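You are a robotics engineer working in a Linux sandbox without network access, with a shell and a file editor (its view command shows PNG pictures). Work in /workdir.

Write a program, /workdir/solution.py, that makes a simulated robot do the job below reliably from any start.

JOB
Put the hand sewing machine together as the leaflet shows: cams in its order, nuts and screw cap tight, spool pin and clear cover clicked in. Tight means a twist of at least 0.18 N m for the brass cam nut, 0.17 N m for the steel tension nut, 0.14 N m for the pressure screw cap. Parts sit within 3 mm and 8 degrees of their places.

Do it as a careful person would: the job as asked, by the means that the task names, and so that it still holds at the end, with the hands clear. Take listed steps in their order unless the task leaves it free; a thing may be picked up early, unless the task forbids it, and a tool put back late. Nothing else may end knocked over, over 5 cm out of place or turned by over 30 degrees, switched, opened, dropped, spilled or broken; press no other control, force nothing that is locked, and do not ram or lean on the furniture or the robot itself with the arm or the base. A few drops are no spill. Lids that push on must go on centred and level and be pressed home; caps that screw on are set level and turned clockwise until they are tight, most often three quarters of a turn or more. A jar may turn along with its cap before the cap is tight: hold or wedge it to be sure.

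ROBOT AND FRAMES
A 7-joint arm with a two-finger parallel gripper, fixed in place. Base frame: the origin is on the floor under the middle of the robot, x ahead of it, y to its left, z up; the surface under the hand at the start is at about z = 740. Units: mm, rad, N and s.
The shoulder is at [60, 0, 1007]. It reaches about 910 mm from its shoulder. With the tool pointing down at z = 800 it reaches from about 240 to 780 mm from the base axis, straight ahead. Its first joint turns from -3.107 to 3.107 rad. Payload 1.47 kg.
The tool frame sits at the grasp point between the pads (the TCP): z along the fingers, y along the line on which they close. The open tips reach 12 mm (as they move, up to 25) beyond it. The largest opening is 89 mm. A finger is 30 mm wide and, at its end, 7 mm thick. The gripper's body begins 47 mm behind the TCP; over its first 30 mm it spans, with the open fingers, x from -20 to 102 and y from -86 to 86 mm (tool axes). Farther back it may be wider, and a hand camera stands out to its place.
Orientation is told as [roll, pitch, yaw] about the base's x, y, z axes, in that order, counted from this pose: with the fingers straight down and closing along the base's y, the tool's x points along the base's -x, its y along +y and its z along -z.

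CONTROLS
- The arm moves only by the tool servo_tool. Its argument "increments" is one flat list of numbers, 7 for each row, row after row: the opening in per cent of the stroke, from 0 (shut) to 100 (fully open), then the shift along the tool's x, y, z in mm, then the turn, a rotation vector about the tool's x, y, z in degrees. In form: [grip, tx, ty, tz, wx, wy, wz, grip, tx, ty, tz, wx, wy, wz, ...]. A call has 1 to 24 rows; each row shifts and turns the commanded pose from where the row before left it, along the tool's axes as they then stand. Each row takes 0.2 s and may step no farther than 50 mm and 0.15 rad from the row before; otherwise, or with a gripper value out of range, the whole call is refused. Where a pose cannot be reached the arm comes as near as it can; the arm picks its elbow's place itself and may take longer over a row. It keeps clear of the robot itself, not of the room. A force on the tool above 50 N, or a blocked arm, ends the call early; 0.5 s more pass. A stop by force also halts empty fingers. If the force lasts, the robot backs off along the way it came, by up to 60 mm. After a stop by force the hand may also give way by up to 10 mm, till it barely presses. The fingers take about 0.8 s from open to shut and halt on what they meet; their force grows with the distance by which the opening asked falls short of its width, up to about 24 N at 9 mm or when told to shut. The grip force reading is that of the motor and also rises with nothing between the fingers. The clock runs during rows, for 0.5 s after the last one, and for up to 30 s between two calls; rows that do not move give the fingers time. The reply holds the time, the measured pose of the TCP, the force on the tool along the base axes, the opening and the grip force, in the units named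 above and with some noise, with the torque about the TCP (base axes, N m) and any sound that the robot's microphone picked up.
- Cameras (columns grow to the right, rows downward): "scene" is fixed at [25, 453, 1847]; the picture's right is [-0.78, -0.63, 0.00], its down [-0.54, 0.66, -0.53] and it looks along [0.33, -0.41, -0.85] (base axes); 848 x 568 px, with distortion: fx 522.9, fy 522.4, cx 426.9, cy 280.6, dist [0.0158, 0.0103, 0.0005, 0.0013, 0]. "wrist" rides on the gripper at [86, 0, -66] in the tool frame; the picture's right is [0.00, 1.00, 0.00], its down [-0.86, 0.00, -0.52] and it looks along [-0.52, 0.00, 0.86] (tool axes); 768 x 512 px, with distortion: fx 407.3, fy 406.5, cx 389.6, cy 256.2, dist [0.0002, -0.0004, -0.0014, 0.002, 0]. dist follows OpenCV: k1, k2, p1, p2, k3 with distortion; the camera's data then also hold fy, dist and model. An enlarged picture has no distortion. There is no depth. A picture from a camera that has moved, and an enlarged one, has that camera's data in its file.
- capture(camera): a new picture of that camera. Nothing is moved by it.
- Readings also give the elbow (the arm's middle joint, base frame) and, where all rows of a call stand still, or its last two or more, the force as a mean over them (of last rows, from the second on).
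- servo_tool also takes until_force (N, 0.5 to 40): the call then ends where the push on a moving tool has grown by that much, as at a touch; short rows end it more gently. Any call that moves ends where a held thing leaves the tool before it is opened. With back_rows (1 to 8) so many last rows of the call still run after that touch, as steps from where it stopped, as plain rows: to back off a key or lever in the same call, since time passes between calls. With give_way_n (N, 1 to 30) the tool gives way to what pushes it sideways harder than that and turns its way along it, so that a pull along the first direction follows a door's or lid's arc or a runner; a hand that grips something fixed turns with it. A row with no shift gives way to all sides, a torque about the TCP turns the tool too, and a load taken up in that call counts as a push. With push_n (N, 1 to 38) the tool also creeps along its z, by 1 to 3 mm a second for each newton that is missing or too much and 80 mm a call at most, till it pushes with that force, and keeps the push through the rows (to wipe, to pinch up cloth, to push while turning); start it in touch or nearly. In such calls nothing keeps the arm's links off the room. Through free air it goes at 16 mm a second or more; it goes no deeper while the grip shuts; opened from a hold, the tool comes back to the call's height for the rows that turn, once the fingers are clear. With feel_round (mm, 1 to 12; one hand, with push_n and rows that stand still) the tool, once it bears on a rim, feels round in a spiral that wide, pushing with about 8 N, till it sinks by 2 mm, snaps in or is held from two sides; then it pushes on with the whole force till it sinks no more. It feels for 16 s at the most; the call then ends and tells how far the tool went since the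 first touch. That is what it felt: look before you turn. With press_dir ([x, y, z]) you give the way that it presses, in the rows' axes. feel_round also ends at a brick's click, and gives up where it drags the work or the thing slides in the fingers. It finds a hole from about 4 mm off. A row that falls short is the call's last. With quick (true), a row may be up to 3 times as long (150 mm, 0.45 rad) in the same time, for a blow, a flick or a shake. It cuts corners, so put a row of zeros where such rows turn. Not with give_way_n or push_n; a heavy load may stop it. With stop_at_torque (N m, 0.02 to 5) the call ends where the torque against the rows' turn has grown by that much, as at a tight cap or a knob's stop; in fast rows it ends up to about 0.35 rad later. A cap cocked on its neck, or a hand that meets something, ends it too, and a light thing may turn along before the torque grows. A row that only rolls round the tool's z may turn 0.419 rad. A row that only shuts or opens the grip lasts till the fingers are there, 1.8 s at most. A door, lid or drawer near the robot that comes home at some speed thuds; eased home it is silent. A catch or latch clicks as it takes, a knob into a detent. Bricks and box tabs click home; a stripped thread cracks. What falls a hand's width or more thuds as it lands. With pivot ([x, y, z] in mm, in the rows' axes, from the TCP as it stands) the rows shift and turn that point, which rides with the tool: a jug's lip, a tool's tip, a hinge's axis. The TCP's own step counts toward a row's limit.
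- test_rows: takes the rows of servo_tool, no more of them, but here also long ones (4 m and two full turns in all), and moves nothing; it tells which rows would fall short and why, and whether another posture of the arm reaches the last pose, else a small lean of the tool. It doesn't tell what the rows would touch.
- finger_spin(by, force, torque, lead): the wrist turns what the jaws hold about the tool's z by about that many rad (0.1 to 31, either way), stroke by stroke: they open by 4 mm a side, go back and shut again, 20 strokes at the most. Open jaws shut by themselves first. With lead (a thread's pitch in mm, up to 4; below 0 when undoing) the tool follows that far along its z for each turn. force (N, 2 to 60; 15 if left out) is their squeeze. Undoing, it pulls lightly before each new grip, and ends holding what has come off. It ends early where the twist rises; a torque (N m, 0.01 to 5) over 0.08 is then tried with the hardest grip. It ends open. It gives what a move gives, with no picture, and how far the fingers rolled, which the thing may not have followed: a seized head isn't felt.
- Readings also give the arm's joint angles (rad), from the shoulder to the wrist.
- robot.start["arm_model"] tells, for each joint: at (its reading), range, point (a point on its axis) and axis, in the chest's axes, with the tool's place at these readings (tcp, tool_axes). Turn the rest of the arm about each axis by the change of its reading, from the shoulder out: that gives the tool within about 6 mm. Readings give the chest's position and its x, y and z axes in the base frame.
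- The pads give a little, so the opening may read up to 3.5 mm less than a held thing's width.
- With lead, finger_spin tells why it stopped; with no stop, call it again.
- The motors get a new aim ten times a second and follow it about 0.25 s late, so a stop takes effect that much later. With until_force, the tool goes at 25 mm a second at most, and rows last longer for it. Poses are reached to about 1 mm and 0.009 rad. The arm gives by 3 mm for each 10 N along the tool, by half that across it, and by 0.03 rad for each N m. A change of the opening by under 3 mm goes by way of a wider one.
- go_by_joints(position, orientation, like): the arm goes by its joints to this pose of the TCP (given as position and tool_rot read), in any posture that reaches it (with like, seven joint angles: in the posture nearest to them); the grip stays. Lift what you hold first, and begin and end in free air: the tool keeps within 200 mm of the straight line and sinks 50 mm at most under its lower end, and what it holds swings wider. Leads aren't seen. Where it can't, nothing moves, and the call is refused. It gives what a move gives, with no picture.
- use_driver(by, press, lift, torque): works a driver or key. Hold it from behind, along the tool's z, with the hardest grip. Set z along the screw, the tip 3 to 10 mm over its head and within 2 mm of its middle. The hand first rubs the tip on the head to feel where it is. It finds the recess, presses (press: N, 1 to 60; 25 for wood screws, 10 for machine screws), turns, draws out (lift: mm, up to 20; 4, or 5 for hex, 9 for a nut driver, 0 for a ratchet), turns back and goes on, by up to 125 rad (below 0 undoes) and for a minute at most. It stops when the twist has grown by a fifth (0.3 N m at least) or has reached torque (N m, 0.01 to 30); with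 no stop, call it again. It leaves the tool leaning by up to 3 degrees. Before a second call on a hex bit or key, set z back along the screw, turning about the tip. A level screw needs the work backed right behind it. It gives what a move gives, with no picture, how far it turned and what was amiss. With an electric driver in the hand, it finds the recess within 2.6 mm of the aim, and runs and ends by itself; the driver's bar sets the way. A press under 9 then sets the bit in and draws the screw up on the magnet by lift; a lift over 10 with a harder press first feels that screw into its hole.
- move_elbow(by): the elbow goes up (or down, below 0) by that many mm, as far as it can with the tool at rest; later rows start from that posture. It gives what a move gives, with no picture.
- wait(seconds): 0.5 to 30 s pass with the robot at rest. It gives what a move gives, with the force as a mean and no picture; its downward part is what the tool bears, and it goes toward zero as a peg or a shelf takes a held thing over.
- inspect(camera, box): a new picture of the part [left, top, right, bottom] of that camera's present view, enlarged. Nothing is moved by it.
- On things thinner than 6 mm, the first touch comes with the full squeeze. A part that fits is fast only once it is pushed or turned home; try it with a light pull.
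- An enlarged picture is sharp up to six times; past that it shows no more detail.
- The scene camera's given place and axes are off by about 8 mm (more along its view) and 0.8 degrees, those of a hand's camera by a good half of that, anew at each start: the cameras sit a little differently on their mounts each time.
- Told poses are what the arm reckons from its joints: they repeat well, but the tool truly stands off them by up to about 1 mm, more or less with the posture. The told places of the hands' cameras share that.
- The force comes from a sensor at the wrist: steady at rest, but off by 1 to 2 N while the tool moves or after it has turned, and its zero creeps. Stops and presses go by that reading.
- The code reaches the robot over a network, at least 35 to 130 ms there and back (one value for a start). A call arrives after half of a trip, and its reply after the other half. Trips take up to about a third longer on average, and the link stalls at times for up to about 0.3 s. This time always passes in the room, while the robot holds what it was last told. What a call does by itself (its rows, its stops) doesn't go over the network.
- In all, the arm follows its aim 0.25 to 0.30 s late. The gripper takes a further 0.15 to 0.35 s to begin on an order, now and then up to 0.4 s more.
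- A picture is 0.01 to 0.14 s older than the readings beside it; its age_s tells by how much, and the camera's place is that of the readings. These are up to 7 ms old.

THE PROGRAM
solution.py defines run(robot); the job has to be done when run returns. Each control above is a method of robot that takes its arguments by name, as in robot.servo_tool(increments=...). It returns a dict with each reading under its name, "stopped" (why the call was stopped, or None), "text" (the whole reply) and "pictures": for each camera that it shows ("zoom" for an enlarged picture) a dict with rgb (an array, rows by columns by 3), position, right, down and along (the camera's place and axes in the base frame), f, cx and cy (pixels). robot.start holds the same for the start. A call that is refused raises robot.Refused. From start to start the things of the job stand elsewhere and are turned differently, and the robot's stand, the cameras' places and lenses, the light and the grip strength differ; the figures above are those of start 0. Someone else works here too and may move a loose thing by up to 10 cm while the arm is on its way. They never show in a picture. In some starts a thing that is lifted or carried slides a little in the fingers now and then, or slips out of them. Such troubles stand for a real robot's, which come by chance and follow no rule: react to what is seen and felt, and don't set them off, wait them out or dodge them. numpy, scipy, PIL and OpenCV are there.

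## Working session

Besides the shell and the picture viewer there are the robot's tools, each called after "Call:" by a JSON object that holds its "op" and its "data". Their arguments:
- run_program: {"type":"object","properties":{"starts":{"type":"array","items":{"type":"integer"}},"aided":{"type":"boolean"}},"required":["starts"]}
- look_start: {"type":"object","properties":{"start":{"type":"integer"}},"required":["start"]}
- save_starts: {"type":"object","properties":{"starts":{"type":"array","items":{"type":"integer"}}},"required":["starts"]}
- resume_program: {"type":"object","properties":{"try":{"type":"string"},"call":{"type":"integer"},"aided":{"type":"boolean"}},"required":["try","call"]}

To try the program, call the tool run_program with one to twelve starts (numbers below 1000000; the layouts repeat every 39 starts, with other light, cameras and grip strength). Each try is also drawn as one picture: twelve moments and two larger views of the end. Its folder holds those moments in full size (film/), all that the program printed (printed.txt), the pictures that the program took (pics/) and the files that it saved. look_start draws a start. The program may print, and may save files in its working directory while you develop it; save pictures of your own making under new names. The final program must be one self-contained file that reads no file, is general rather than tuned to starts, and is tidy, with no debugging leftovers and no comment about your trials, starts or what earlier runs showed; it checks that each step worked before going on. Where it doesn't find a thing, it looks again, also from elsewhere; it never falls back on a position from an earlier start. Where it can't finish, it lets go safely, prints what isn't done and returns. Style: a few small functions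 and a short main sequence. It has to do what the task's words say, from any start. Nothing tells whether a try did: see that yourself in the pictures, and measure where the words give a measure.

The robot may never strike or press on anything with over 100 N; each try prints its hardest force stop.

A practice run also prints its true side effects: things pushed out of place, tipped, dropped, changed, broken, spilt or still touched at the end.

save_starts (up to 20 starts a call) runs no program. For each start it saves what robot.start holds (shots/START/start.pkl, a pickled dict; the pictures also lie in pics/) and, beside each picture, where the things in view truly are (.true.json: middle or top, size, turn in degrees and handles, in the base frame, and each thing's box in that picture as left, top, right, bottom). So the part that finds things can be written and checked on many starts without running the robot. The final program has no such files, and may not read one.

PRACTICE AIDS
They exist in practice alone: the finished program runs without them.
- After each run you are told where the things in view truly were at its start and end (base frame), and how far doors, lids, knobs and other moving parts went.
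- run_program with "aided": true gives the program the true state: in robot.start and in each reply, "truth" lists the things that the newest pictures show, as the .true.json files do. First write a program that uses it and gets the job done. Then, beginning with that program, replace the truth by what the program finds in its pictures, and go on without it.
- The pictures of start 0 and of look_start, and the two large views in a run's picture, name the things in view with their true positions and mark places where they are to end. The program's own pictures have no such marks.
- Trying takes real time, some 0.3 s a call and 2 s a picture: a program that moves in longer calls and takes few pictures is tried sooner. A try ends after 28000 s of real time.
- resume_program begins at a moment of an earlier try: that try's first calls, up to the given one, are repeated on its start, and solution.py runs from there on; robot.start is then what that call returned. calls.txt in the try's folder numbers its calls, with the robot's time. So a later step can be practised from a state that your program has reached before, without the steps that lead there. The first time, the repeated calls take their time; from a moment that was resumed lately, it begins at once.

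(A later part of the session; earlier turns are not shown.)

```bash
cd /workdir; cat src/a_base.py src/b_machine.py src/c_table.py
```

```text
"""Puts the hand sewing machine together as its leaflet shows, guided by the wrist camera and by touch."""
from collections import namedtuple
from copy import copy
from functools import cached_property
from itertools import combinations, pairwise, product

import cv2
import numpy as np
from scipy.optimize import least_squares, linear_sum_assignment
from scipy.signal import fftconvolve
from scipy.spatial.transform import Rotation

TABLE = 740.0                       # height of the table top; the calibration refines it
TRAVEL = 1120.0                     # at this height the hand and its load pass over everything
SHOULDER = np.array([60.0, 0.0, 1007.0])
UPPER_ARM, FOREARM = 297.7, 351.2
SHORTEST, LONGEST = 150.0, 640.0    # the wrist joint works between these distances from the shoulder
LENS = np.array([86.0, 0.0, -66.0])  # the wrist camera's place in the tool frame
UP = np.array([0.0, 0.0, 1.0])
DOWNWARD = np.diag([-1.0, 1.0, -1.0])  # the tool's axes at zero roll, pitch and yaw
GIVE = 0.3                          # mm that the arm yields to each newton
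STROKE = 88.8
QUARTER = np.pi / 2
HAND = [list(product((-16, 16), (43 * side, wide * side), span)) for side in (-1, 1)  # corners of the open hand's parts
        for wide, span in ((54, (-10, 13)), (68, (-35, -8)))] + [list(product((-25, 22), (-60, 60), (-50, -47)))]


class Failed(Exception):
    """A step did not work."""


# ---------------------------------------------------------------- geometry

def turn(angle):
    cos, sin = np.cos(angle), np.sin(angle)
    return np.array([[cos, -sin, 0], [sin, cos, 0], [0, 0, 1]])


def attitude(heading, lean=0.0):
    """Tool axes: the camera side faces `heading`, and the hand's body tips that way by `lean`."""
    cos, sin = np.cos(lean), np.sin(lean)
    return turn(heading) @ [[cos, 0, -sin], [0, -1, 0], [-sin, 0, -cos]]


def azimuth(point):
    return np.arctan2(point[..., 1] - SHOULDER[1], point[..., 0] - SHOULDER[0])


def wrap(angle, period=2 * np.pi):
    return (angle + period / 2) % period - period / 2


def unit(vector):
    return vector / (np.linalg.norm(vector, axis=-1, keepdims=True) + 1e-12)


def cast(eye, points, z):
    """Where the lines from `eye` through the points meet a level."""
    return eye + (points - eye) * (z - eye[2]) / (points[..., 2:] - eye[2])


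def grid(xs, ys, z):
    x, y = np.meshgrid(xs, ys)
    return np.stack([x, y, np.full(x.shape, float(z))], -1)


class Frame(namedtuple('Frame', 'origin axes')):
    """A right-handed frame within the base frame."""

    def out(self, *point):
        return self.origin + np.asarray(point if len(point) == 3 else point[0], float) @ self.axes.T

    def into(self, point):
        return (np.asarray(point, float) - self.origin) @ self.axes

    def chain(self, inner):
        return Frame(self.out(inner.origin), self.axes @ inner.axes)

    def relate(self, other):
        return Frame(self.into(other.origin), self.axes.T @ other.axes)

    def moved(self, shift):
        return Frame(self.origin + shift, self.axes)

    def nudged(self, shift, spin):
        return self.chain(Frame(shift, Rotation.from_rotvec(spin).as_matrix()))

    @property
    def yaw(self):
        along = self.axes[:, 0 if self.upright else 2]
        return np.arctan2(along[1], along[0])

    @property
    def slope(self):
        return np.arccos(np.clip(self.axes[2, 2], -1, 1))

    @property
    def upright(self):
        return abs(self.axes[2, 2]) > 0.7


class Block(namedtuple('Block', 'frame half_x half_y height rounding', defaults=[0.0])):
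    """An obstacle: a box or, with rounding, a cylinder round the origin of its frame, with no room under it."""

    def distance(self, points):
        """How far the points lie outside; below zero inside."""
        q = self.frame.into(points)
        x, y, z = np.abs(q[..., 0]) - self.half_x, np.abs(q[..., 1]) - self.half_y, q[..., 2] - self.height
        flat = np.hypot(np.maximum(x, 0), np.maximum(y, 0)) + np.minimum(np.maximum(x, y), 0) - self.rounding
        return np.hypot(np.maximum(flat, 0), np.maximum(z, 0)) + np.minimum(np.maximum(flat, z), 0)

    def corners(self):
        half = np.array([self.half_x + self.rounding, self.half_y + self.rounding, self.height])
        return self.frame.out(half * list(product((-1, 1), (-1, 1), (-1, 1))))


def box(frame, x0, x1, y0, y1, height):
    return Block(Frame(frame.out((x0 + x1) / 2, (y0 + y1) / 2, height / 2), frame.axes), (x1 - x0) / 2, (y1 - y0) / 2, height / 2)


def skeleton(point, heading, lean):
    """The wrist joint and the forearm's direction for tool poses, and the joint angles that roughly give them."""
    along = attitude(heading, lean)[:, 2]
    flange = np.asarray(point, float) - 246.8 * along
    side, outward = azimuth(flange), unit((flange - SHOULDER) * [1, 1, 0])
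    wrist = flange - 76 * unit(outward - np.multiply.outer(outward @ along, along))
    span = np.linalg.norm(wrist - SHOULDER, axis=-1)
    rise, bend = np.arccos(np.clip([(UPPER_ARM ** 2 + span ** 2 - FOREARM ** 2) / (2 * UPPER_ARM * span),
                                    (span ** 2 - UPPER_ARM ** 2 - FOREARM ** 2) / (2 * UPPER_ARM * FOREARM)], -1, 1))
    tilt = np.arctan2(((wrist - SHOULDER) * outward).sum(-1), wrist[..., 2] - SHOULDER[2]) - rise
    slope = tilt + bend + 0.22
    forearm = np.sin(slope)[..., None] * outward + np.multiply.outer(np.cos(slope), UP)
    return wrist, forearm, [side, tilt - 0.18, 0.0, bend + 0.4, 0.0, np.pi + lean * np.cos(heading - side) - slope, side - heading]


def within_reach(point, heading, lean):
    """The point, drawn in towards the robot as far as the arm needs."""
    point = np.array(point, float)
    for _ in range(60):
        if np.linalg.norm(skeleton(point, heading, lean)[0] - SHOULDER) > LONGEST - 4:
            point[:2] -= 6 * unit(point[:2] - SHOULDER[:2])
    return point


def column(point, heading, lean):
    """The poses that lead from a point up to travelling height."""
    levels = [*np.arange(point[2] + 40, TRAVEL, 40), max(TRAVEL, point[2])]
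    return [(within_reach([*point[:2], z], heading, lean), heading, lean) for z in levels]


def bearing(axes, near):
    """Heading and lean of tool axes; the heading within half a turn of `near`."""
    return near + wrap(np.arctan2(axes[0, 1], -axes[1, 1]) - near), np.arctan2(-axes[2, 0], -axes[2, 2])


# ---------------------------------------------------------------- pictures
# An outline is an array of edge elements, each a pair of near points.

class View:
    """One picture, the tool's frame when it was taken, and the camera's frame, which follows from its mount."""

    def __init__(self, picture, tool, mount):
        self.rgb, self.tool, self.eye = np.asarray(picture['rgb']), tool, tool.chain(mount)
        self.colours = self.rgb.astype(np.float32)
        self.focal = np.array([picture['f'], picture.get('fy', picture['f'])])
        self.centre = np.array([picture['cx'], picture['cy']])
        self.dist = np.array(picture.get('dist', np.zeros(5)), float)

    def pixel(self, points):
        q = self.eye.into(points)
        x, y = np.moveaxis(np.clip(q[..., :2] / np.maximum(q[..., 2:], 1), -3, 3), -1, 0)
        k1, k2, p1, p2, _ = self.dist
        r = x * x + y * y
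        gain = 1 + k1 * r + k2 * r * r + 2 * p1 * y + 2 * p2 * x
        return np.stack([x * gain + p2 * r, y * gain + p1 * r], -1) * self.focal + self.centre

    def rays(self, pixels):
        lens = np.array([[self.focal[0], 0, self.centre[0]], [0, self.focal[1], self.centre[1]], [0, 0, 1]])
        flat = cv2.undistortPoints(np.asarray(pixels, float).reshape(-1, 1, 2), lens, self.dist)[:, 0]
        return np.c_[flat, np.ones(len(flat))] @ self.eye.axes.T

    def sample(self, points):
        """Colours at a two-dimensional array of points; NaN outside the picture."""
        where = self.pixel(points).astype(np.float32)
        return cv2.remap(self.colours, where[..., 0], where[..., 1], cv2.INTER_LINEAR,
                         borderMode=cv2.BORDER_CONSTANT, borderValue=(np.nan,) * 3)

    def without(self, blocks):
        """A copy in which these blocks and the open hand are blanked out."""
        view = copy(self)
        view.colours = self.colours.copy()
        for corners in [block.corners() for block in blocks] + [self.tool.out(corners) for corners in HAND]:
            corners = corners[self.eye.into(corners)[:, 2] > 10]
            if len(corners) > 2:
                cv2.fillConvexPoly(view.colours, cv2.convexHull(self.pixel(corners).astype(np.int32)), (np.nan,) * 3)
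        return view

    def trace(self, edges, reach):
        """The picture's edge within `reach` mm across each edge element.

        Returns the pixels found, the normals, and weights that turn pixels into mm (0 where no edge shows)."""
        ends = self.pixel(edges)
        normals = unit((ends[:, 1] - ends[:, 0]) @ [[0, 1], [-1, 0]])
        scale = self.focal[0] / self.eye.into(edges[:, 0])[:, 2].mean()
        steps = np.arange(-int(reach * scale) - 3, int(reach * scale) + 3.1, 0.5)
        where = (ends[:, :1] + normals[:, None] * steps[:, None]).astype(np.float32)
        profile = cv2.remap(self.soft, where[..., 0], where[..., 1], cv2.INTER_CUBIC, borderMode=cv2.BORDER_REPLICATE)
        slope = np.linalg.norm(profile[:, 2:] - profile[:, :-2], axis=2)
        crest = (slope[:, 1:-1] >= slope[:, 2:]) & (slope[:, 1:-1] >= slope[:, :-2])
        liking = np.sqrt(slope[:, 1:-1]) * np.exp(-0.5 * (steps[2:-2] / (reach * scale)) ** 2) * crest
        best = liking.argmax(1)
        before, at, after = (slope[np.arange(len(best)), best + k] for k in range(3))
        shift = steps[best + 2] + np.clip(0.25 * (before - after) / np.minimum(before - 2 * at + after, -1e-6), -1, 1)
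        shown = (at > self.grain) & (liking.max(1) > 0) & self.holds(ends[:, 0])
        return ends[:, 0] + normals * shift[:, None], normals, shown / scale

    def holds(self, pixels, margin=4):
        return ((pixels > margin) & (pixels < np.array(self.rgb.shape[1::-1]) - margin)).all(-1)

    @cached_property
    def soft(self):
        return cv2.GaussianBlur(np.sqrt(self.rgb.astype(np.float32)) * 16, (0, 0), 1.2)

    @cached_property
    def grain(self):
        """The slope that an edge must have to stand out from the picture's noise."""
        return 1.0 + 3 * np.median(np.linalg.norm(np.diff(self.soft[::8], axis=1), axis=2))


def misfit(view, edges, traced):
    """How far, in mm, the edge elements lie from the traced edges."""
    pixels, normals, weights = traced
    return ((view.pixel(edges[:, 0]) - pixels) * normals).sum(1) * weights


def line(start, end, count=10):
    points = np.linspace(start, end, count)
    return np.stack([points, points + 0.1 * unit(points[-1] - points[0])], 1)


def rim(radius, z, lobes=0):
    count = int(20 + 3.3 * radius + 2 * lobes)
    angle = 2 * np.pi * (np.arange(count)[:, None] + [0.5, 0.51]) / count
    radius = radius + (1.35 * np.cos(lobes * angle) if lobes else 0)
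    return np.stack([radius * np.cos(angle), radius * np.sin(angle), np.full(angle.shape, z)], -1)


def square(half, z):
    side = line([half, -0.85 * half, z], [half, 0.85 * half, z], int(8 + 0.7 * half))
    return np.concatenate([side @ turn(k * QUARTER) for k in range(4)])


# ---------------------------------------------------------------- the arm

class Arm:
    """Keeps track of the commanded pose (point, heading, lean) and turns goals into servo rows."""

    def __init__(self, robot):
        self.robot, self.opening, self.heard = robot, STROKE, ''
        self.take(robot.start)
        self.resync()
        camera = robot.start['pictures']['wrist']
        axes = Rotation.from_matrix(np.transpose([camera['right'], camera['down'], camera['along']])).as_matrix()
        self.mount = Frame(self.tool.into(camera['position']), self.tool.axes.T @ axes)

    def take(self, reply):
        self.reply = reply
        axes = Rotation.from_euler('xyz', reply['tool_rot']).as_matrix() @ DOWNWARD
        self.tool = Frame(np.array(reply['position'], float), axes)
        self.width = reply['gripper_width']
        self.heard += ''.join(row for row in reply['text'].splitlines() if row.startswith('heard'))
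        return reply

    @property
    def snapped(self):
        """Whether something was heard to snap in, and not to pop out since."""
        return self.heard.rfind('snap') > self.heard.rfind('pop')

    def resync(self):
        self.point, self.axes = self.tool
        self.heading, self.lean = bearing(self.axes, azimuth(self.point) - self.reply['joint angles'][6])

    def arrive(self, point, heading, lean):
        """Take a pose for the commanded one as far as the readings agree with it; True if the tool is there."""
        astray = np.linalg.norm(point - self.tool.origin)
        self.point, self.axes, self.heading, self.lean = point if astray < 3 else self.tool.origin, attitude(heading, lean), heading, lean
        if astray > 12:
            self.resync()
        return astray <= 12

    def servo(self, rows, **options):
        """Rows of shift and turn at the present opening; True if the robot ended them early."""
        grip = float(np.clip(self.opening / STROKE * 100, 0, 100))
        for first in range(0, len(rows), 24):
            numbers = [float(v) for row in rows[first:first + 24] for v in (grip, *row)]
            if self.take(self.robot.servo_tool(increments=numbers, **options))['stopped']:
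                return True
        return False

    def follow(self, poses, step=45.0, **options):
        """Go through (point, heading, lean) poses in straight lines; True if the last was reached."""
        last, at, axes = np.r_[self.point, self.heading, self.lean], self.point, attitude(self.heading, self.lean)
        askew = Rotation.from_matrix(self.axes.T @ axes).as_rotvec(degrees=True)
        count = int(np.ceil(np.linalg.norm(askew) / 8 - 0.01))
        rows = [[0, 0, 0, *askew / count] for _ in range(count)]
        for pose in (np.r_[tuple(p)] for p in poses):
            change = pose - last
            count = max(1, int(np.ceil(max(np.linalg.norm(change[:3]) / step, np.linalg.norm(change[3:]) / 0.135))))
            for between in np.linspace(last, pose, count + 1)[1:]:
                turned = attitude(*between[3:])
                spin = Rotation.from_matrix(axes.T @ turned).as_rotvec(degrees=True)
                rows.append([*(between[:3] - at) @ axes, *spin])
                at, axes = between[:3], turned
            last = pose
        stopped = self.servo(rows, **options)
        on_line = stopped and "row's line" in self.reply['stopped']
        if on_line:
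            way = unit(at - self.point)
            at = self.point + way * ((self.tool.origin - self.point) @ way)
        if on_line or not (stopped or 'out of reach' in self.reply['text']):
            return self.arrive(at, *last[3:]) and not stopped
        self.resync()
        return False

    def move(self, point, heading=None, lean=None, **options):
        heading = self.heading if heading is None else heading
        return self.follow([(point, heading, self.lean if lean is None else lean)], **options)

    def swing(self, point, heading, lean):
        """Go in an arc round the robot to a pose high up, and arrive with the elbow raised; True if it was reached."""
        ends = np.array([[azimuth(at), np.linalg.norm((at - SHOULDER)[:2]), at[2], *angles]
                         for at, *angles in ((self.point, self.heading, self.lean), (point, heading, lean))])
        stages = int(np.linalg.norm((ends[1] - ends[0]) * [1.2, 0, 0, 0.4 + np.abs(ends[:, 4]).max(), 1.3])) + 1
        for side, radius, z, *angles in np.linspace(*ends, stages + 1)[1:]:
            point, axes = within_reach(np.r_[SHOULDER[:2], z] + turn(side) @ [radius, 0, 0], *angles), attitude(*angles)
            try:
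                self.take(self.robot.go_by_joints(position=point.tolist(), like=list(map(float, skeleton(point, *angles)[2])),
                                                  orientation=Rotation.from_matrix(axes @ DOWNWARD).as_euler('xyz').tolist()))
                arrived = self.arrive(point, *angles)
            except self.robot.Refused:
                arrived = self.move(point, *angles)
        return arrived

    def unfold(self):
        """Open the hand, draw it in, and bring the wrist to the middle of its range."""
        side = float(np.clip(azimuth(self.point), -0.3, 1.0))
        point, self.opening = np.r_[SHOULDER[:2], TRAVEL + 40] + turn(side) @ [300, 0, 0], STROKE
        self.move(point, side, 0.0)
        self.swing(point, side, 0.0)

    def rise(self):
        if self.point[2] < TRAVEL - 3 or abs(self.opening - self.width) > 4:
            self.follow(column(self.point, self.heading, self.lean))

    def travel(self, point, heading, lean):
        """Up, across and down to a pose; True if it was reached."""
        poses = [*column(point, heading, lean)[::-1], (within_reach(point, heading, lean), heading, lean)]
        self.rise()
        return self.point[2] > TRAVEL - 30 and self.swing(*poses[0]) and self.follow(poses[1:])

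    def steer(self, point, heading, lean, **options):
        """A short move that makes up for what the arm falls short of its aim; True if it got there."""
        arrived = self.move(point, heading, lean, step=20, **options)
        for _ in range(2):
            if arrived and np.linalg.norm(point - self.tool.origin) > 0.9:
                arrived = self.move(self.point + point - self.tool.origin, **options)
        return arrived

    def advance(self, shift, force):
        """Go slowly in a straight line until something is touched."""
        self.move(self.point + shift, step=4, until_force=force)

    def press(self, direction, force, **options):
        """Push with a steady force."""
        self.servo([np.zeros(6)] * 3, push_n=force, press_dir=(direction @ self.axes).tolist(), **options)
        self.resync()
        self.point = self.point + GIVE * force * direction

    def grip(self, opening):
        self.opening = opening
        self.servo([np.zeros(6)])

    def roll(self, heading, step, **options):
        """Turn the upright hand about its own axis; True if it got all the way."""
        count = max(1, int(np.ceil(abs(heading - self.heading) / step)))
        if self.servo([[0, 0, 0, 0, 0, np.degrees(self.heading - heading) / count]] * count, **options):
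            self.resync()
            return False
        self.axes, self.heading = self.axes @ turn(self.heading - heading), heading
        return True

    def look_at(self, point, size):
        """An enlarged picture of what lies within `size` mm of a point."""
        wide = View(self.robot.start['pictures']['wrist'], self.tool, self.mount)
        whole = np.array(wide.rgb.shape[1::-1])
        half = whole * np.clip(size * wide.focal[0] / np.linalg.norm(point - wide.eye.origin) / whole[1], 1 / 12, 0.45)
        middle = np.clip(wide.pixel(point), half, whole - half)
        reply = self.robot.inspect(camera='wrist', box=[int(v) for v in (*(middle - half), *(middle + half))])
        return View(reply['pictures']['zoom'], self.tool, self.mount)

    def place_eye(self, eye, heading, lean):
        """Bring the camera to rest at `eye`, or as near to it as the arm reaches."""
        self.swing(eye - attitude(heading, lean) @ LENS, heading, lean)
        self.take(self.robot.wait(seconds=0.5))

    def look_from(self, eye, heading, lean):
        self.place_eye(eye, heading, lean)
        return View(self.robot.capture(camera='wrist')['pictures']['wrist'], self.tool, self.mount)


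# ---------------------------------------------------------------- the machine
# Its frame: origin on the table under the middle of the bed, x towards the hand wheel, y to the back.

BED = 60.5
PITCH = 13.177
MARKS = grid((np.arange(24) - 11.5) * PITCH, [-66.03, 66.03], BED).reshape(-1, 3)  # the gold diamonds on the bed
STUD, TENSION, PIN_HOLE, SHAFT = -68.4, -8.4, 53.6, 120.6
WELL = (-132.4, -4.0)
TIGHT = 0.22                        # N m, more than any nut needs
FINGERS = np.concatenate([line(np.multiply(a, [1, side, 1]), np.multiply(b, [1, side, 1])) for side in (-1, 1) for a, b in (
    ([14.3, 47.7, 11], [14.3, 50.2, 11]), ([9, 44.45, 10.5], [-8, 44.45, 10.5]), ([14.5, 52.5, 7], [14.5, 52.65, -5]))])


def goldness(colours):
    return np.nan_to_num(np.minimum(colours[..., 0], colours[..., 1]) - colours[..., 2])


def peaks(score, floor, spacing):
    """Rows and columns of the local maxima above `floor`, best first."""
    tops = (score >= cv2.dilate(score, np.ones((spacing, spacing), np.uint8))) & (score > floor)
    rows, columns = np.nonzero(tops)
    order = np.argsort(-score[rows, columns])
    return rows[order], columns[order]


def find_marks(view):
    """The machine's frame as one picture shows it, and how many of the diamonds agree."""
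    points = grid(np.arange(0, 860), np.arange(-500, 760), TABLE + BED)
    colours = view.sample(points)
    gold = cv2.GaussianBlur(goldness(colours), (0, 0), 1.8)
    xx, yy, xy = (cv2.Sobel(gold, -1, *order) / 4 for order in ((2, 0), (0, 2), (1, 1)))
    blobs = points[peaks(-(xx + yy) / 2 - np.hypot((xx - yy) / 2, xy), 0.5, 7)][:400, :2]
    grey = np.nan_to_num(colours.mean(-1), nan=255).astype(np.uint8)
    dark = cv2.medianBlur(grey[::2, ::2], 25).T < 0.7 * np.median(view.rgb)
    best = (0, 0.0, np.zeros(2))
    for yaw in np.radians(np.arange(0, 180)):
        votes = (blobs[:, None] - (MARKS @ turn(yaw).T)[:, :2]).reshape(-1, 2)
        count = np.histogram2d(*votes.T, dark.shape, [[0, 860], [-500, 760]])[0]
        count = cv2.blur(count, (3, 3)) * dark
        if count.max() > best[0]:
            best = (count.max(), yaw, np.array(np.unravel_index(count.argmax(), count.shape)) * 2 + [1, -499])
    _, yaw, middle = best
    yaw += np.pi * (np.sin(azimuth(middle) - yaw) < 0)
    x = np.r_[middle, TABLE, yaw]
    for _ in range(2):
        marks, pixels = measure_marks(view, Frame(x[:3], turn(x[3])))
        if len(marks) > 5:
            x = least_squares(lambda x: np.arcsinh(view.pixel(Frame(x[:3], turn(x[3])).out(marks)) - pixels).ravel(), x).x
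    frames = [Frame(x[:3] + turn(x[3]) @ [k * PITCH, 0, 0], turn(x[3])) for k in range(-4, 5)]
    counts = [len(measure_marks(view, frame)[0]) for frame in frames]
    return frames[int(np.argmax(counts))], max(counts)


def measure_marks(view, machine):
    """Those diamonds that show near their expected places, and their exact pixels."""
    patch = grid(np.linspace(-PITCH / 2, PITCH / 2, 27), np.linspace(-5, 5, 21), 0)
    marks, pixels = [], []
    for mark in MARKS:
        middle = mark
        for _ in range(3):
            gold = goldness(view.sample(machine.out(middle + patch)))
            gold -= (gold[:, :4].mean(1) + gold[:, -4:].mean(1))[:, None] / 2
            weight = np.maximum(gold - gold.max() / 3, 0)[..., None] + 1e-9
            middle = middle + (weight * patch).sum((0, 1)) / weight.sum()
        spread = np.sqrt((weight * patch ** 2).sum((0, 1)) / weight.sum())[:2]
        if gold.max() > 14 and np.linalg.norm(middle - mark) < 3.5 and 0.6 < spread.min() < spread.max() < 2.2:
            marks.append(mark)
            pixels.append(view.pixel(machine.out(middle)))
    return np.array(marks).reshape(-1, 3), np.array(pixels).reshape(-1, 2)


def calibrate(views, mount, machine):
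    """The camera's true mount and the machine's exact frame, fitted to the open fingers and the diamonds.

    The first three views are from above. Also tells whether the diamonds in the other views bear the fit out."""
    def unpack(x):
        fitted = mount.nudged(x[:3], x[3:6])
        for view in views:
            view.eye = view.tool.chain(fitted)
        return fitted, Frame(x[6:9], turn(x[9]))

    def misses(x):
        frame = unpack(x)[1]
        errors = [(view.pixel(frame.out(marks)) - pixels).ravel() / 0.5 for view, marks, pixels in seen]
        errors += [misfit(view, view.tool.out(FINGERS), found) / 0.2 for view, found in zip(views, traced)]
        return np.r_[np.arcsinh(np.concatenate(errors)), x[:3] / 2, x[3:6] / 0.004, (x[8] - TABLE) * 3]

    x = np.r_[np.zeros(6), machine.origin, machine.yaw]
    seen = [(view, *measure_marks(view, find_marks(view)[0])) for view in views[:3]]
    needed = max(1.5 * sum(len(marks) for _, marks, _ in seen), 100)
    for reach in (0, 4, 2, 1):
        traced = [view.trace(view.tool.out(FINGERS), reach) for view in views if reach]
        x = least_squares(misses, x, x_scale='jac', ftol=1e-4).x
        fitted, machine = unpack(x)
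        seen = [(view, *measure_marks(view, machine)) for view in views]
    return fitted, machine, sum(len(marks) for _, marks, _ in seen) > needed


# ---------------------------------------------------------------- the table and its trays

BENCH = (-488, 620, -229, 330)      # the table top in the machine's frame
TRAY = (90.0, 164.0)                # half a tray's width and length
TRAY_FLOOR, TRAY_RIM = 9.0, 14.5
BASE = [(-186, -160.4, -101, 101, BED), (-104.4, 186, -101, 101, BED), (-186, 0, -101, -32, BED), (-186, 0, 24, 101, BED),
        (-186, 0, -101, 101, 54.7)]
BODY = [(-93, -44, -23, 23, 225), (-44, 86, -22, 22, 214), (86, 156, -35, 35, 225)]
WHEEL = [(158, 180, -30, 30, 252), (158, 180, -48, 48, 244), (158, 180, -63, 63, 230), (180, 200, -68, 16, 205),
         (200, 250, -63, -53, 146)]
MACHINE = BASE + BODY + WHEEL       # boxes: from and to along x, from and to along y, and height
POSTS = [(STUD, 4, 237), (TENSION, 3, 262), (TENSION, 15, 225), (PIN_HOLE, 18, 225), (SHAFT, 7, 277)]


def mosaic(views, points):
    """The median colour that the views show at each point; NaN where none shows it."""
    layers = np.sort([view.sample(points) for view in views], 0)
    count = np.isfinite(layers).sum(0, keepdims=True)
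    return (np.take_along_axis(layers, (count - 1) // 2, 0)[0] + np.take_along_axis(layers, count // 2, 0)[0]) / 2


def tint(colours):
    """Logarithms of red over green, blue over green, and green."""
    red, green, blue = np.moveaxis(np.log(np.asarray(colours) + 4.0), -1, 0)
    return np.stack([red - green, blue - green, green], -1)


def find_trays(views, machine, white):
    """The frames of the two wooden trays, one at each end of the machine."""
    trays = []
    for xs in (np.arange(-500, -150, 2), np.arange(150, 620, 2)):
        points = grid(xs, np.arange(-260, 200, 2), TRAY_RIM)
        colour = tint(mosaic(views, machine.out(points))) - white
        wood = np.nan_to_num(np.clip((colour[..., 0] - colour[..., 1] - 0.45) * 5, -1, 1))
        patch, best = grid(np.arange(-130, 131, 2), np.arange(-200, 201, 2), 0), (-np.inf,)
        for yaw in np.radians(np.arange(-25, 26)):
            beyond = (np.abs(patch @ turn(yaw))[..., :2] - TRAY).max(-1)
            score = fftconvolve(wood, np.clip(-beyond, -1, 1) * (np.abs(beyond) < 10), 'same')
            best = max(best, (score.max(), yaw, score.argmax()))
        trays.append(Frame(machine.out(points.reshape(-1, 3)[best[2]] * [1, 1, 0]), machine.axes @ turn(best[1])))
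    return trays
```

```bash
cd /workdir; cat src/d_parts.py src/e_bench.py
```

```text
# ---------------------------------------------------------------- the parts

ANY_WAY = STANDING, LYING, INVERTED = 0.0, QUARTER, np.pi
FAINT = 0.06                        # the squared slope at which an edge counts half


class Kind:
    """The shape and look of a part. Its frame has the origin at the middle of its foot and z along its axis.

    section  its cross-section as radius, height, radius, height, ...
    creases  which corners of the section show as circles; `edges` are further edges
    grip     the lowest and highest level for the fingertips; `width` is its width there
    colour   its tint against the table, seen from above at the radius and level `patch`
    face     what shows best from above, where that is not its top
    rests    the ways it may lie, the usual one first; `perch` is the height of the stand that it is laid out on
    period   the turn that leaves it alike, 0 if it is round"""

    def __init__(self, name, section, creases, grip, colour, patch, rests=ANY_WAY, edges=(), face=None, width=None,
                 perch=0.0, period=0.0):
        self.name, self.grip, self.colour, self.patch, self.rests = name, grip, colour, patch, rests
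        self.section, self.period, self.perch = np.reshape(section, (-1, 2)).astype(float), period, perch
        self.radius, self.height = self.section.max(0)
        self.width, self.size = width or 2 * self.radius, np.hypot(self.radius, self.height / 2)
        self.edges = np.concatenate([*edges, *(rim(*self.section[k]) for k in creases)])
        self.face = self.edges[self.edges[:, 0, 2] == self.height] if face is None else np.concatenate(face)
        self.surface = np.concatenate([self.edges, *(rim(*corner) for corner in self.section)])[:, 0]
        cells = cv2.fillPoly(np.zeros((360, 120), np.uint8), [np.int32(self.section * 4 + [0.5, 4.5])], 1)
        self.solid = cv2.erode(cells, np.ones((3, 3))) * ('clear' not in name)

    def outline(self, frame, eye):
        """The edges that show from `eye` when the part is at `frame`."""
        eye, edges = frame.into(eye), [self.edges]
        for (r0, z0), (r1, z1) in pairwise(self.section):
            grazing = (r0 + (r1 - r0) / (z1 - z0) * (eye[2] - z0)) / (np.hypot(*eye[:2]) + 1e-6) if z1 > z0 + 3 else 1
            if abs(grazing) < 1 and not (self.period and r0 > 15):
                sides = [turn(np.arctan2(eye[1], eye[0]) + sign * np.arccos(grazing)) for sign in (-1, 1)]
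                edges += [line(side @ [r0, 0, z0], side @ [r1, 0, z1], int((z1 - z0) / 1.5)) for side in sides]
        edges = np.concatenate(edges)
        x, y, z = (edges[:, :1] + unit(eye - edges[:, :1]) * np.geomspace(0.7, 70, 24)[:, None]).T
        across_axis = np.maximum(abs(x), abs(y)) if self is PLATE else np.hypot(x, y)
        hidden = self.solid[np.clip(z * 4 + 4.5, 0, 359).astype(int), np.minimum(across_axis * 4 + 0.5, 119).astype(int)]
        return frame.out(edges[~hidden.any(0)])

    def middle(self, frame):
        return frame.out(0, 0, self.height / 2)

    def foot(self, frame):
        """The point on which the part bears: the middle of what is lowest."""
        points = frame.out(self.surface)
        return np.r_[points[points[:, 2] < points[:, 2].min() + 1.5, :2].mean(0), points[:, 2].min()]

    def resting(self, place, yaw, slope, spin=0.0):
        """The part's frame when it lies at that slope with its middle over a place."""
        frame = Frame(place, (attitude(yaw, slope) * [1, -1, -1]) @ turn(spin))
        return frame.moved(place - np.r_[self.middle(frame)[:2], self.foot(frame)[2]])

    def postures(self):
        """Yaw, slope and spin for all the ways that the part may have come to lie."""
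        step, steepest = 4.5 / self.size, np.pi if self is PIN else max(*self.rests, 0.8 if self.period else 1.3)
        for slope in np.linspace(0, steepest, 2 * int(steepest / step / 2) + 3):
            yaws = np.linspace(0, 2 * np.pi, int(2 * np.pi * np.sin(slope) / step) + 1, endpoint=False)
            yield from product(yaws, [slope], np.arange(0, self.period or step, step))

    def bulk(self, frame):
        """The obstacles that the part makes."""
        middle = Frame(self.middle(frame), turn(frame.yaw))
        if not frame.upright:
            return [Block(middle, self.height / 2, self.radius, self.radius)]
        return [Block(middle, 0, 0, self.height / 2, self.width / 2)] + [Block(frame, 25, 25, 6)] * (self is PLATE)


def cam(name, lobes, colour):
    return Kind(name + ' cam', [5, 0, 21, 0, 21, 8, 5, 8], (), (1.5, 4), colour, (13, 8), [STANDING],
                [rim(19.7, 8, lobes), rim(19.7, 0, lobes), *[square(5.27, 8)] * 3], period=QUARTER)


def nut(name, neck, radius, colour):
    section = [3.4, 0, neck, 0, neck, 2.4, radius, 2.8, radius, 12.1, radius - 0.7, 13, 4, 13, 3.3, 12.1]
    return Kind(name, section, (0, 1, 3, 5, 6, 7), (3, 7.5), colour, (8.5, 13), face=[rim(radius - 0.4, 13), rim(3.9, 13)])


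CAMS = [cam('blue', 12, (-0.34, 0.65, -0.86)), cam('green', 24, (-0.69, -0.38, -0.42)), cam('red', 16, (1.09, 0, -1.2)),
        cam('white', 8, (0.03, 0, 0.21)), cam('yellow', 4, (0.25, -1.12, -0.07))]
BRASS_NUT = nut('brass cam nut', 9.3, 13.6, (0.24, -1, -0.2))
STEEL_NUT = nut('steel tension nut', 8.2, 12.1, (0.03, 0, -0.1))
CASE = Kind('bobbin case', [0, 0, 15.7, 0, 16.7, 1.3, 16.8, 15.1, 12.1, 15.1, 10.9, 12.9, 10.9, 2, 0, 2], (1, 2, 3, 4, 5),
            (8.5, 10), (0, 0.04, -0.8), (14.5, 15))
BOBBIN = Kind('bobbin', [3.2, 0, 10.35, 0, 10.35, 0.8, 9.6, 0.8, 9.6, 9.9, 10.35, 9.9, 10.35, 10.9, 3.2, 10.9],
              (0, 1, 3, 5, 6, 7), (5.5, 7), (0.03, 0, -0.2), (7, 11), [STANDING, LYING])
PLATE = Kind('cover plate', [0, 0, 25, 0, 25, 6, 6, 6, 6, 17.3, 5.3, 18, 0, 18], (3, 5), (11, 12.5), (0.03, 0.02, -0.1),
             (16, 6), [STANDING], [square(25.1, 6), square(25.1, 0.8)], [square(25.1, 6), rim(6, 6)], 12, period=QUARTER)
COVER = Kind('clear cover', [24, 0, 27, 0, 27, 57.6, 25.4, 60, 0, 60, 0, 58, 23, 58], (0, 1, 3, 6), (38, 46),
             (0.16, -0.3, -0.4), (15, 0), face=[rim(27, 0), rim(23.6, 0)])
DISC = Kind('tension disc', [3.4, 0, 14, 0, 14, 2.8, 4.3, 4.1, 3.4, 3.2], (0, 1, 2, 3, 4), (-2, 0.5), (0.03, 0, -0.2), (9, 3),
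            [STANDING], face=[rim(14, 2), rim(4.2, 4)], perch=7)
CUP = Kind('spring cup', [4, 0, 11.9, 0, 12, 8.8, 10.8, 12.5, 8, 16.1, 4.4, 16.1, 3.4, 15.1], (0, 1, 4, 5, 6), (3, 7),
           (0.04, 0, -1.3), (8, 16), face=[rim(8, 16), rim(4.4, 16), rim(11.7, 11)])
CAP = Kind('screw cap', [4, 0, 8.5, 0, 8.5, 8, 12.2, 9.2, 12.2, 20.9, 10.5, 22.9, 0, 22.9], (0, 1, 3, 4, 5), (10, 16),
           (0.07, -0.1, 0.17), (7, 23), face=[rim(12, 22), rim(10.5, 23)])
PIN = Kind('spool pin', [0, 0, 2.4, 0, 2.5, 11, 4, 11, 4, 73.5, 2, 77, 0, 77], (1, 3, 5), (27, 59),
           (0.35, -0.41, -0.72), (10, 11.5), [STANDING, LYING], face=[square(13.5, 11.5)], perch=3.5)
FELT = Kind('spool felt', [4.6, 0, 16.7, 0, 16.7, 4.9, 5.3, 4.9, 4.5, 4.1], (0, 1, 2, 4), (-2, 1), (1.15, 0, -1.4), (11, 5),
            [STANDING], face=[rim(16.7, 5), rim(4.5, 5)], perch=7)
SPOOL = Kind('thread spool', [4.5, 0, 15, 0, 15, 3, 14.4, 3.5, 14.4, 52.6, 15, 53, 15, 56, 5.7, 56, 4.6, 55],
             (0, 1, 2, 5, 6, 8), (26, 44), (0.03, 0, 0.2), (10, 56), [STANDING, LYING], face=[rim(15, 56), rim(4.6, 56)])
HANDLE = Kind('crank handle', [4.3, 0, 9, 0, 10.8, 9, 11.2, 19, 11.2, 31, 10.8, 41, 9, 50, 4.3, 50], (0, 1, 6, 7), (20, 25),
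              (0.45, -0.59, -0.74), (6, 11), [LYING, STANDING])
HANDLE.face = HANDLE.outline(HANDLE.resting(0, 0, LYING), 400 * UP)
KINDS = [*CAMS, CASE, BOBBIN, PLATE, BRASS_NUT, COVER, DISC, DISC, CUP, CAP, STEEL_NUT, PIN, FELT, SPOOL, HANDLE]


def edge_field(colours, blur):
    """Edge directions as complex numbers of twice their angle, of size 1 at most."""
    logs = cv2.GaussianBlur(np.log(colours + 8), (0, 0), blur)
    slope = (cv2.Sobel(logs, -1, 1, 0) + 1j * cv2.Sobel(logs, -1, 0, 1)) * np.hypot(blur, 0.8)
    field = np.nan_to_num((slope ** 2).sum(-1))
    return field / (np.abs(field) + FAINT)


def across(edges):
    """What the edge field reads on flat edge elements."""
    along = edges[..., 1, :] - edges[..., 0, :]
    return -np.exp(2j * np.arctan2(along[..., 1], along[..., 0]))


def stamp(edges, values):
    """A filter kernel, a millimetre to the cell, that averages these values along an outline."""
    where = edges[:, 0, 1::-1]
    size = int(np.abs(where).max()) + 2
    kernel = np.zeros((2 * size + 1,) * 2, np.float32)
    for corner in product((0, 1), (0, 1)):
        cell = np.floor(where).astype(int) + corner
        np.add.at(kernel, tuple((cell + size).T), values * np.prod(1 - np.abs(where - cell), 1) / len(edges))
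    return kernel


def match(field, edges):
    """How well an edge field bears out a flat outline that is centred on each of its cells."""
    return sum(cv2.filter2D(part(field), -1, stamp(edges, part(across(edges))), borderType=cv2.BORDER_CONSTANT)
               for part in (np.real, np.imag))


def discord(kind, colours, white):
    """How unlike a kind's own colour these colours are."""
    off = np.linalg.norm(np.nan_to_num(tint(colours) - white - kind.colour, nan=1.0) * [1, 1, 0.35], axis=-1)
    return 0.6 * off * (1 + off)


def likeness(kind, colours, white):
    """How well a kind's face and colour fit at each point of a top view, and its best turn there."""
    field, best, turns = edge_field(colours, 0.6), np.full(colours.shape[:2], -1.0), np.zeros(colours.shape[:2])
    for yaw in np.arange(0, {PIN: QUARTER, HANDLE: np.pi}.get(kind, kind.period or 0.01), QUARTER / 18):
        score = match(field, kind.face @ turn(yaw).T)
        turns[score > best], best = yaw, np.maximum(best, score)
    return best - cv2.filter2D(discord(kind, colours, white), -1, stamp(rim(kind.patch[0], 0), 1.0)), turns


def rough_fits(kind, views, old_views, place):
    """A part's likeliest postures near a place, each as one frame from each view. Edges of the old views count against."""
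    span = np.arange(-int(38 + kind.size), int(38 + kind.size) + 1)
    shifts, tries, fits = grid(span, span, 0), [], []
    fields = [edge_field(view.sample(place + shifts + 8 * UP), 1.2) - 0.7 * edge_field(old.sample(place + shifts + 8 * UP), 1.0)
              for view, old in zip(views, old_views)]
    for frame in (kind.resting(place, *posture) for posture in kind.postures()):
        scores = [match(field, cast(view.eye.origin, kind.outline(frame, view.eye.origin), place[2] + 8) - place)
                  for view, field in zip(views, fields)]
        tries.append((sum(map(np.max, scores)), [frame.moved(shifts.reshape(-1, 3)[score.argmax()]) for score in scores]))
    tries = [frames for _, frames in sorted(tries, key=lambda attempt: -attempt[0])]
    for frames in tries:
        if len(fits) < 4 and all(frames[0].axes[:, 2] @ other[0].axes[:, 2] < 0.85 for other in fits):
            fits.append(frames)
    return fits + [next(frames for frames in tries if abs(frames[0].slope - rest) < 0.01) for rest in kind.rests]


def locate(kind, view, expected, pivot, spread, play=0.0):
    """Fit a part to a close picture. It may be off `expected` by `spread`: three shifts and three turns of `pivot`.
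    With `play` the last fine fit is free by about that many mm in all six.

    Returns its frame and the share of its edges that the picture bears out, with all directions counting alike."""
    spread, inner = np.array(spread, float), pivot.relate(expected)
    steps = [size * np.arange(-(span // size), span // size + 1) for span, size in zip(spread, [1, 1, 1, 0.07, 0.07, 0.05])]
    shifts, best = np.array(list(product(*steps[:3]))), (-np.inf,)
    field = edge_field(view.colours, 0.35 * view.focal[0] / np.linalg.norm(expected.origin - view.eye.origin))

    def frame(x):
        return pivot.nudged(x[:3], x[3:]).chain(inner)

    for spin in product(*steps[3:]):
        edges = kind.outline(frame(np.r_[0, 0, 0, spin]), view.eye.origin)
        pixels = view.pixel(edges[:, 0] + (shifts @ pivot.axes.T)[:, None]).round().astype(int)
        seen = field[pixels[..., 1] % len(field), pixels[..., 0] % len(field[0])] * view.holds(pixels)
        tries = np.c_[shifts, np.tile(spin, (len(shifts), 1))]
        score = (seen * across(view.pixel(edges)).conj()).real.mean(1) - 0.06 * np.linalg.norm(tries / (spread + 1e-6), axis=1)
        best = max(best, (score.max(), *tries[score.argmax()]))
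    x, trust = np.array(best[1:]), np.maximum(spread / [8, 8, 8, 8, 8, 3], [0.02, 0.02, 0.02, 1e-4, 1e-4, 1e-4] + play * np.array([1, 1, 1, 0.05, 0.05, 0.05]))
    for reach in (1.2, 0.7, 0.5):
        edges = frame(x).into(kind.outline(frame(x), view.eye.origin))
        traced = view.trace(frame(x).out(edges), reach)
        x = least_squares(lambda x: np.r_[np.arcsinh(misfit(view, frame(x).out(edges), traced) / 0.15) / 2, x / trust],
                          x, x_scale=trust, ftol=1e-4).x
    borne_out, shown = (np.abs(misfit(view, frame(x).out(edges), traced)) < 0.3) & (traced[2] > 0), view.holds(traced[0])
    found, due = (abs(np.linalg.det(normals.T @ normals)) for normals in (traced[1][borne_out], traced[1][shown]))
    return frame(x), np.sqrt(found / (due + 1)) * min(2 * shown.mean(), 1)


# ---------------------------------------------------------------- the work place

OVERHEAD = [(0, 0, -0.65), (80, -1.2, -0.55), (-100, 1.2, -0.55)]  # views of the machine: x, turn and lean
ROUNDABOUT = [(-370, -20, -0.45), (-150, -100, -0.1), (-200, 180, -0.55), (120, 180, -0.55), (150, -100, -0.1),
              (420, -40, -0.4), (420, 110, -0.55)]                 # views of the table: x, y and lean
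SHEET = (0, 425, 0, 303, 4)         # the leaflet, from its lower left corner
ICONS = [(405, 265), (78, 197), (159, 197), (241, 197), (323, 198)]  # where its five cam steps show their parts
LIKELY, CLEAR, SURE = 0.33, 0.55, 0.65  # shares of a part's edges that a picture must bear out


class Part:
    """A loose part. It has a frame while its place is known, and a hold (its frame within the tool's) while it is held."""

    def __init__(self, kind):
        self.kind, self.frame, self.hold, self.fast = kind, None, None, False
        self.guesses = []           # frames where it may be, the likeliest first
        self.shunned = []           # headings of the hand that did not work


class Bench:
    """What is known of the machine, the trays and the parts."""

    def __init__(self, arm):
        self.arm, self.loose, self.fixed = arm, [Part(kind) for kind in KINDS], []
        arm.unfold()
        self.find_machine()
        self.sheet, self.cams = read_leaflet(arm, self.machine)
        self.study([view.without([box(self.machine, *size) for size in MACHINE] + [box(self.sheet, *SHEET)])
                    for view in self.first_views])
        self.take_stock()

    def find_machine(self):
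        """Find the machine, and calibrate the camera on it."""
        arm = self.arm
        for side in (0.4, 0.9, -0.1, 0.6, 0.15):
            machine, count = find_marks(arm.look_from(np.r_[SHOULDER[:2], TABLE + 570] + turn(side) @ [400, 0, 0], side, -0.6))
            if count >= 12:
                machine = find_marks(arm.look_from(machine.out(0, 0, 480), machine.yaw + QUARTER, -0.65))[0]
                self.lookouts = [(machine.out(u, 0, 485), machine.yaw + QUARTER + askew, lean) for u, askew, lean in OVERHEAD]
                self.lookouts += [(machine.out(u, v, 490), azimuth(machine.out(u, v, 0)), lean) for u, v, lean in ROUNDABOUT]
                self.first_views = self.look_around()
                mount, machine, sound = calibrate(self.first_views, arm.mount, machine)
                if sound:
                    arm.mount, self.machine = mount, machine
                    return
        raise Failed('the machine was not found')

    def look_around(self):
        """Pictures of the whole table, taken with the hand open."""
        self.arm.opening = STROKE
        self.arm.rise()
        return [self.arm.look_from(*lookout) for lookout in self.lookouts]

    def study(self, views):
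        """Find the trays, and guess where the parts are."""
        bare = self.machine.out(grid(np.arange(-220, 220, 5), np.r_[-220:-130:5, 130:300:5], 0))
        self.white = np.nanmedian(tint(mosaic(views, bare)), (0, 1))
        self.trays = find_trays(views, self.machine, self.white)
        self.assign(sorted(self.sightings(views), key=lambda sighting: -sighting[0]))

    def in_recess(self, points):
        open_still = any(part.kind is PLATE for part in self.loose)
        return (np.abs(self.machine.into(points)[..., :2] - WELL) < 22).all(-1) & open_still

    def on_floor(self, points):
        """The points, set down on the table, tray or machine that lies there."""
        height = TRAY_FLOOR * sum((np.abs(tray.into(points))[..., :2] < TRAY).all(-1) for tray in self.trays)
        x, y, _ = np.moveaxis(self.machine.into(points), -1, 0)
        for x0, x1, y0, y1, top in [(-175, 175, -90, 90, BED - 4 * self.in_recess(points)), *BODY]:
            height = np.where((x0 < x) & (x < x1) & (y0 < y) & (y < y1), top, height)
        return points * [1, 1, 0] + np.multiply.outer(self.machine.origin[2] + height, UP)

    def settle(self, kind, view, frame):
        """A fit, levelled if it is nearly so, and slid along the line of sight on to what it rests on."""
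        askew, hinge = wrap(frame.slope, QUARTER), unit(np.cross(frame.axes[:, 2], UP))
        axes = Rotation.from_rotvec(hinge * askew * (abs(askew) < 0.17)).as_matrix() @ frame.axes
        frame = Frame(kind.middle(frame) - axes[:, 2] * kind.height / 2, axes)
        foot = kind.foot(frame)
        feet = cast(view.eye.origin, foot, foot[2] + np.arange(-15, 15, 0.1)[:, None])
        off = np.abs(self.on_floor(feet) - feet)[:, 2] + 0.1 * np.abs(feet - foot)[:, 2]
        return frame.moved(feet[off.argmin()] - foot) if off.min() < 1.5 else frame

    def floor_grid(self, step):
        return self.on_floor(self.machine.out(grid(np.arange(*BENCH[:2], step), np.arange(*BENCH[2:], step), 0)))

    def sightings(self, views):
        """The likeliest frames of each part as it is laid out, as (score, part's number, frame)."""
        points, mosaics, found = self.floor_grid(1), {}, []
        room = np.min([np.abs(Block(tray, TRAY[0] - 2, TRAY[1] - 2, 99).distance(points)) for tray in self.trays], 0)
        for number, kind in enumerate(KINDS):
            level = round((kind.patch[1] + kind.perch) / 3) * 3
            if level not in mosaics:
                mosaics[level] = mosaic(views, points + level * UP)
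            score, turns = likeness(kind, mosaics[level], self.white)
            for at in list(zip(*peaks(np.where(room > kind.width / 2 - 2, score, -9), -0.2, 25)))[:8]:
                frame = kind.resting(points[at] + kind.perch * UP, self.machine.yaw + turns[at], kind.rests[0])
                found.append((score[at], number, frame))
        return found

    def assign(self, sightings):
        """Hand the parts their guesses, headed by places of their own that together fit best."""
        sites, ranks, scores = [], {}, np.full((len(KINDS), len(sightings) + len(KINDS)), -0.2)
        for score, number, frame in sightings:
            middle = KINDS[number].middle(frame)[:2]
            site = next((k for k, other in enumerate(sites) if np.linalg.norm(middle - other) < 20), len(sites))
            sites += [middle] * (site == len(sites))
            if score > scores[number, site]:
                scores[number, site], ranks[number, site] = score, len(self.loose[number].guesses)
                self.loose[number].guesses.append(frame)
        for number, site in zip(*linear_sum_assignment(scores, maximize=True)):
            self.loose[number].guesses.insert(0, self.loose[number].guesses.pop(ranks.get((number, site), 0)))

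    def take_stock(self):
        """Make sure of each part's place, and note the stands."""
        for part in sorted(self.loose, key=lambda part: azimuth(part.guesses[0].origin)):
            part.frame = best_of(self.examine(part.kind, frame) for frame in part.guesses)
            if part.frame and part.kind.perch:
                height, radius = (15, 19) if part.kind is PIN else (part.kind.perch, 10)
                self.fixed.append(Block(Frame(self.on_floor(part.frame.origin), np.eye(3)), 0, 0, height, radius))

    def peer(self, point, size):
        """An enlarged, slanting picture of a place, from high up and from the side that is away from the machine."""
        eye = self.machine.into(point)
        eye = self.machine.out(eye[0] + np.copysign(0.45, eye[0]) * (490 - eye[2]), eye[1], 490)
        heading = (azimuth(point) + azimuth(eye)) / 2
        for _ in range(3):
            lean = np.clip(-0.4 - np.arctan2((point - eye) @ turn(heading)[:, 0], (eye - point)[2]), -0.9, 0.1)
            eye = within_reach(eye - attitude(heading, lean) @ LENS, heading, lean) + attitude(heading, lean) @ LENS
        self.arm.opening = STROKE
        self.arm.rise()
        self.arm.place_eye(eye, heading, lean)
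        return self.arm.look_at(point, size)

    def examine(self, kind, frame):
        """Look whether a part lies near a frame; returns the best fit and its support."""
        middle = kind.middle(frame)
        if any(part.frame and np.linalg.norm((part.kind.middle(part.frame) - middle)[:2]) < 12 for part in self.loose):
            return None, 0.0
        spread = (12, 12, 0, 0, 0, kind.period / 2 if frame.upright else 0.3)
        return self.refit(kind, self.peer(middle, 20 + kind.size), frame, spread)

    def refit(self, kind, view, frame, spread):
        """The fit of a part that lies about, and its support. Its slope is fitted too if it may lie aslant."""
        aslant = spread[3] > 0 or abs(wrap(frame.slope, QUARTER)) > 0.01
        frame, support = self.vet(kind, view, *locate(kind, view, frame, Frame(kind.middle(frame), np.eye(3)), spread, 0.6 * aslant))
        return self.settle(kind, view, frame) if aslant else frame, support

    def scrutinise(self, kind, place, lookouts):
        """The best fit of a part that lies anyhow near a place, and its support from two lookouts that agree on it."""
        views, best = [], (None, 0.0)
        for number in lookouts:
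            self.arm.place_eye(*self.lookouts[number])
            views.append(self.arm.look_at(place + kind.size / 2 * UP, 35 + kind.size))
        for frames in rough_fits(kind, views, [self.first_views[number] for number in lookouts], place):
            fits = sorted((self.refit(kind, view, frame, (2, 2, 0, 0.07, 0.07, 0.1 * bool(kind.period)))
                           for view, frame in zip(views, frames)), key=lambda fit: -fit[1])
            for (frame, support), (other, more) in combinations(fits, 2):
                apart = max(np.linalg.norm(frame.out(0, 0, z) - other.out(0, 0, z)) for z in (0, kind.height))
                best = max(best, (frame, (support + more) / 2 - 0.015 * max(apart - 3, 0)), key=lambda fit: fit[1])
        return best

    def vet(self, kind, view, frame, support):
        """A fit, without support if it is of a coloured part and the colour is wrong."""
        wrong = kind in (*CAMS, FELT) and discord(kind, view.sample(frame.out(rim(*kind.patch))), self.white).mean() > 0.9
        return frame, 0.0 if wrong else support

    def changes(self, kind):
        """Places where edges show that were not there at first, the plainest first, with the lookouts that show them best."""
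        points, news = self.floor_grid(1.5), []
        for first, view in zip(self.first_views, self.look_around()):
            before, after = (v.sample(points + 6 * UP) for v in (first, view.without(self.fixed)))
            old, new = np.abs(edge_field(before, 0.6)), np.abs(edge_field(after + 0 * cv2.GaussianBlur(before, (5, 5), 0), 0.6))
            fresh = np.maximum(new - cv2.dilate(old, np.ones((3, 3))) - 0.15, 0)
            news.append(cv2.GaussianBlur(fresh, (0, 0), 4 + kind.radius / 3))
        news = np.stack(news, -1)
        spots = peaks(np.sort(news)[..., -2:].mean(-1), 0.002, 25)
        return list(zip(points[spots], np.argsort(-news[spots])[:, :3]))[:5]

    def obstacles(self):
        """Everything that the hand must keep off."""
        machine = self.machine
        blocks = [box(machine, *size) for size in MACHINE] + self.fixed
        blocks += [Block(Frame(machine.out(u, 0, 0), machine.axes), 0, 0, top, radius) for u, radius, top in POSTS]
        blocks += [box(machine, -900, 900, 350, 500, 900), box(machine, 680, 800, -500, 500, 900),
                   box(self.sheet, *SHEET), Block(Frame(SHOULDER * [1, 1, 0], np.eye(3)), 0, 0, 1090, 80)]
        for tray, side in product(self.trays, (-1, 1)):
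            blocks += [Block(tray.nudged([side * (TRAY[0] - 2.5), 0, 0], np.zeros(3)), 3, TRAY[1], TRAY_RIM),
                       Block(tray.nudged([0, side * (TRAY[1] - 2.5), 0], np.zeros(3)), TRAY[0], 3, TRAY_RIM)]
        return blocks + [block for part in self.loose if part.frame for block in part.kind.bulk(part.frame)]

    def floors(self):
        return [box(self.machine, *BENCH, 0)] + [Block(tray, *TRAY, TRAY_FLOOR) for tray in self.trays]

    def free_spots(self):
        """The roomiest places within easy reach to set a part down, the best first."""
        points = self.floor_grid(10)
        room = np.min([block.distance(points) for block in self.obstacles()], 0)
        room = np.minimum(room, -Block(self.machine.nudged([66, 50, 0], np.zeros(3)), 550, 270, 999).distance(points))
        awkward = np.abs(np.linalg.norm((points - SHOULDER)[..., :2], axis=-1) - 450)
        return points[peaks(np.minimum(room, 70) - 0.02 * awkward - np.maximum(awkward - 150, 0), 30, 11)][:4]


def best_of(fits, enough=SURE):
    """The frame of the first sure fit, else of the best likely one, else None."""
    best = (None, LIKELY)
    for fit in fits:
        best = max(best, fit, key=lambda fit: fit[1])
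        if best[1] > enough:
            break
    return best[0]


def read_icons(view, sheet):
    """How badly the cams' colours fit the icons at best, the leaflet's frame there, and the cams' order."""
    colours = tint(cv2.GaussianBlur(view.sample(sheet.out(grid(np.arange(-100, 500), np.arange(0, 300), 0))), (9, 7), 0))[..., :2]
    colours = np.nan_to_num(colours - np.nanmedian(colours[:, 100:450], (0, 1)), nan=9)
    unlike = np.array([cv2.erode(np.linalg.norm(colours - kind.colour[:2], axis=2), np.ones((9, 9))) for kind in CAMS])
    best = (np.inf,)
    for du, dv in product(range(-150, 80, 2), range(-14, 15, 2)):
        cost = np.array([unlike[:, v + dv, 100 + u + du] for u, v in ICONS])
        steps, order = linear_sum_assignment(cost)
        best = min(best, (cost[steps, order].max(), du, dv, list(order)))
    return best[0], Frame(sheet.out(*best[1:3], 0), sheet.axes), [CAMS[k] for k in best[3]]


def read_leaflet(arm, machine):
    """The frame of the leaflet, which leans behind the right tray, and the cams in its order."""
    sheet = machine.chain(Frame([238, 158, 0], Rotation.from_euler('x', 1.02).as_matrix()))
    for u, v in ((430, 20), (380, -20), (480, 40)):
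        arm.look_from(machine.out(u, v, 520), machine.yaw + QUARTER, -0.9)
        error, *found = read_icons(arm.look_at(sheet.out(200, 200, 0), 190), sheet)
        if error < 0.45:
            return found
    raise Failed('the leaflet could not be read')
```

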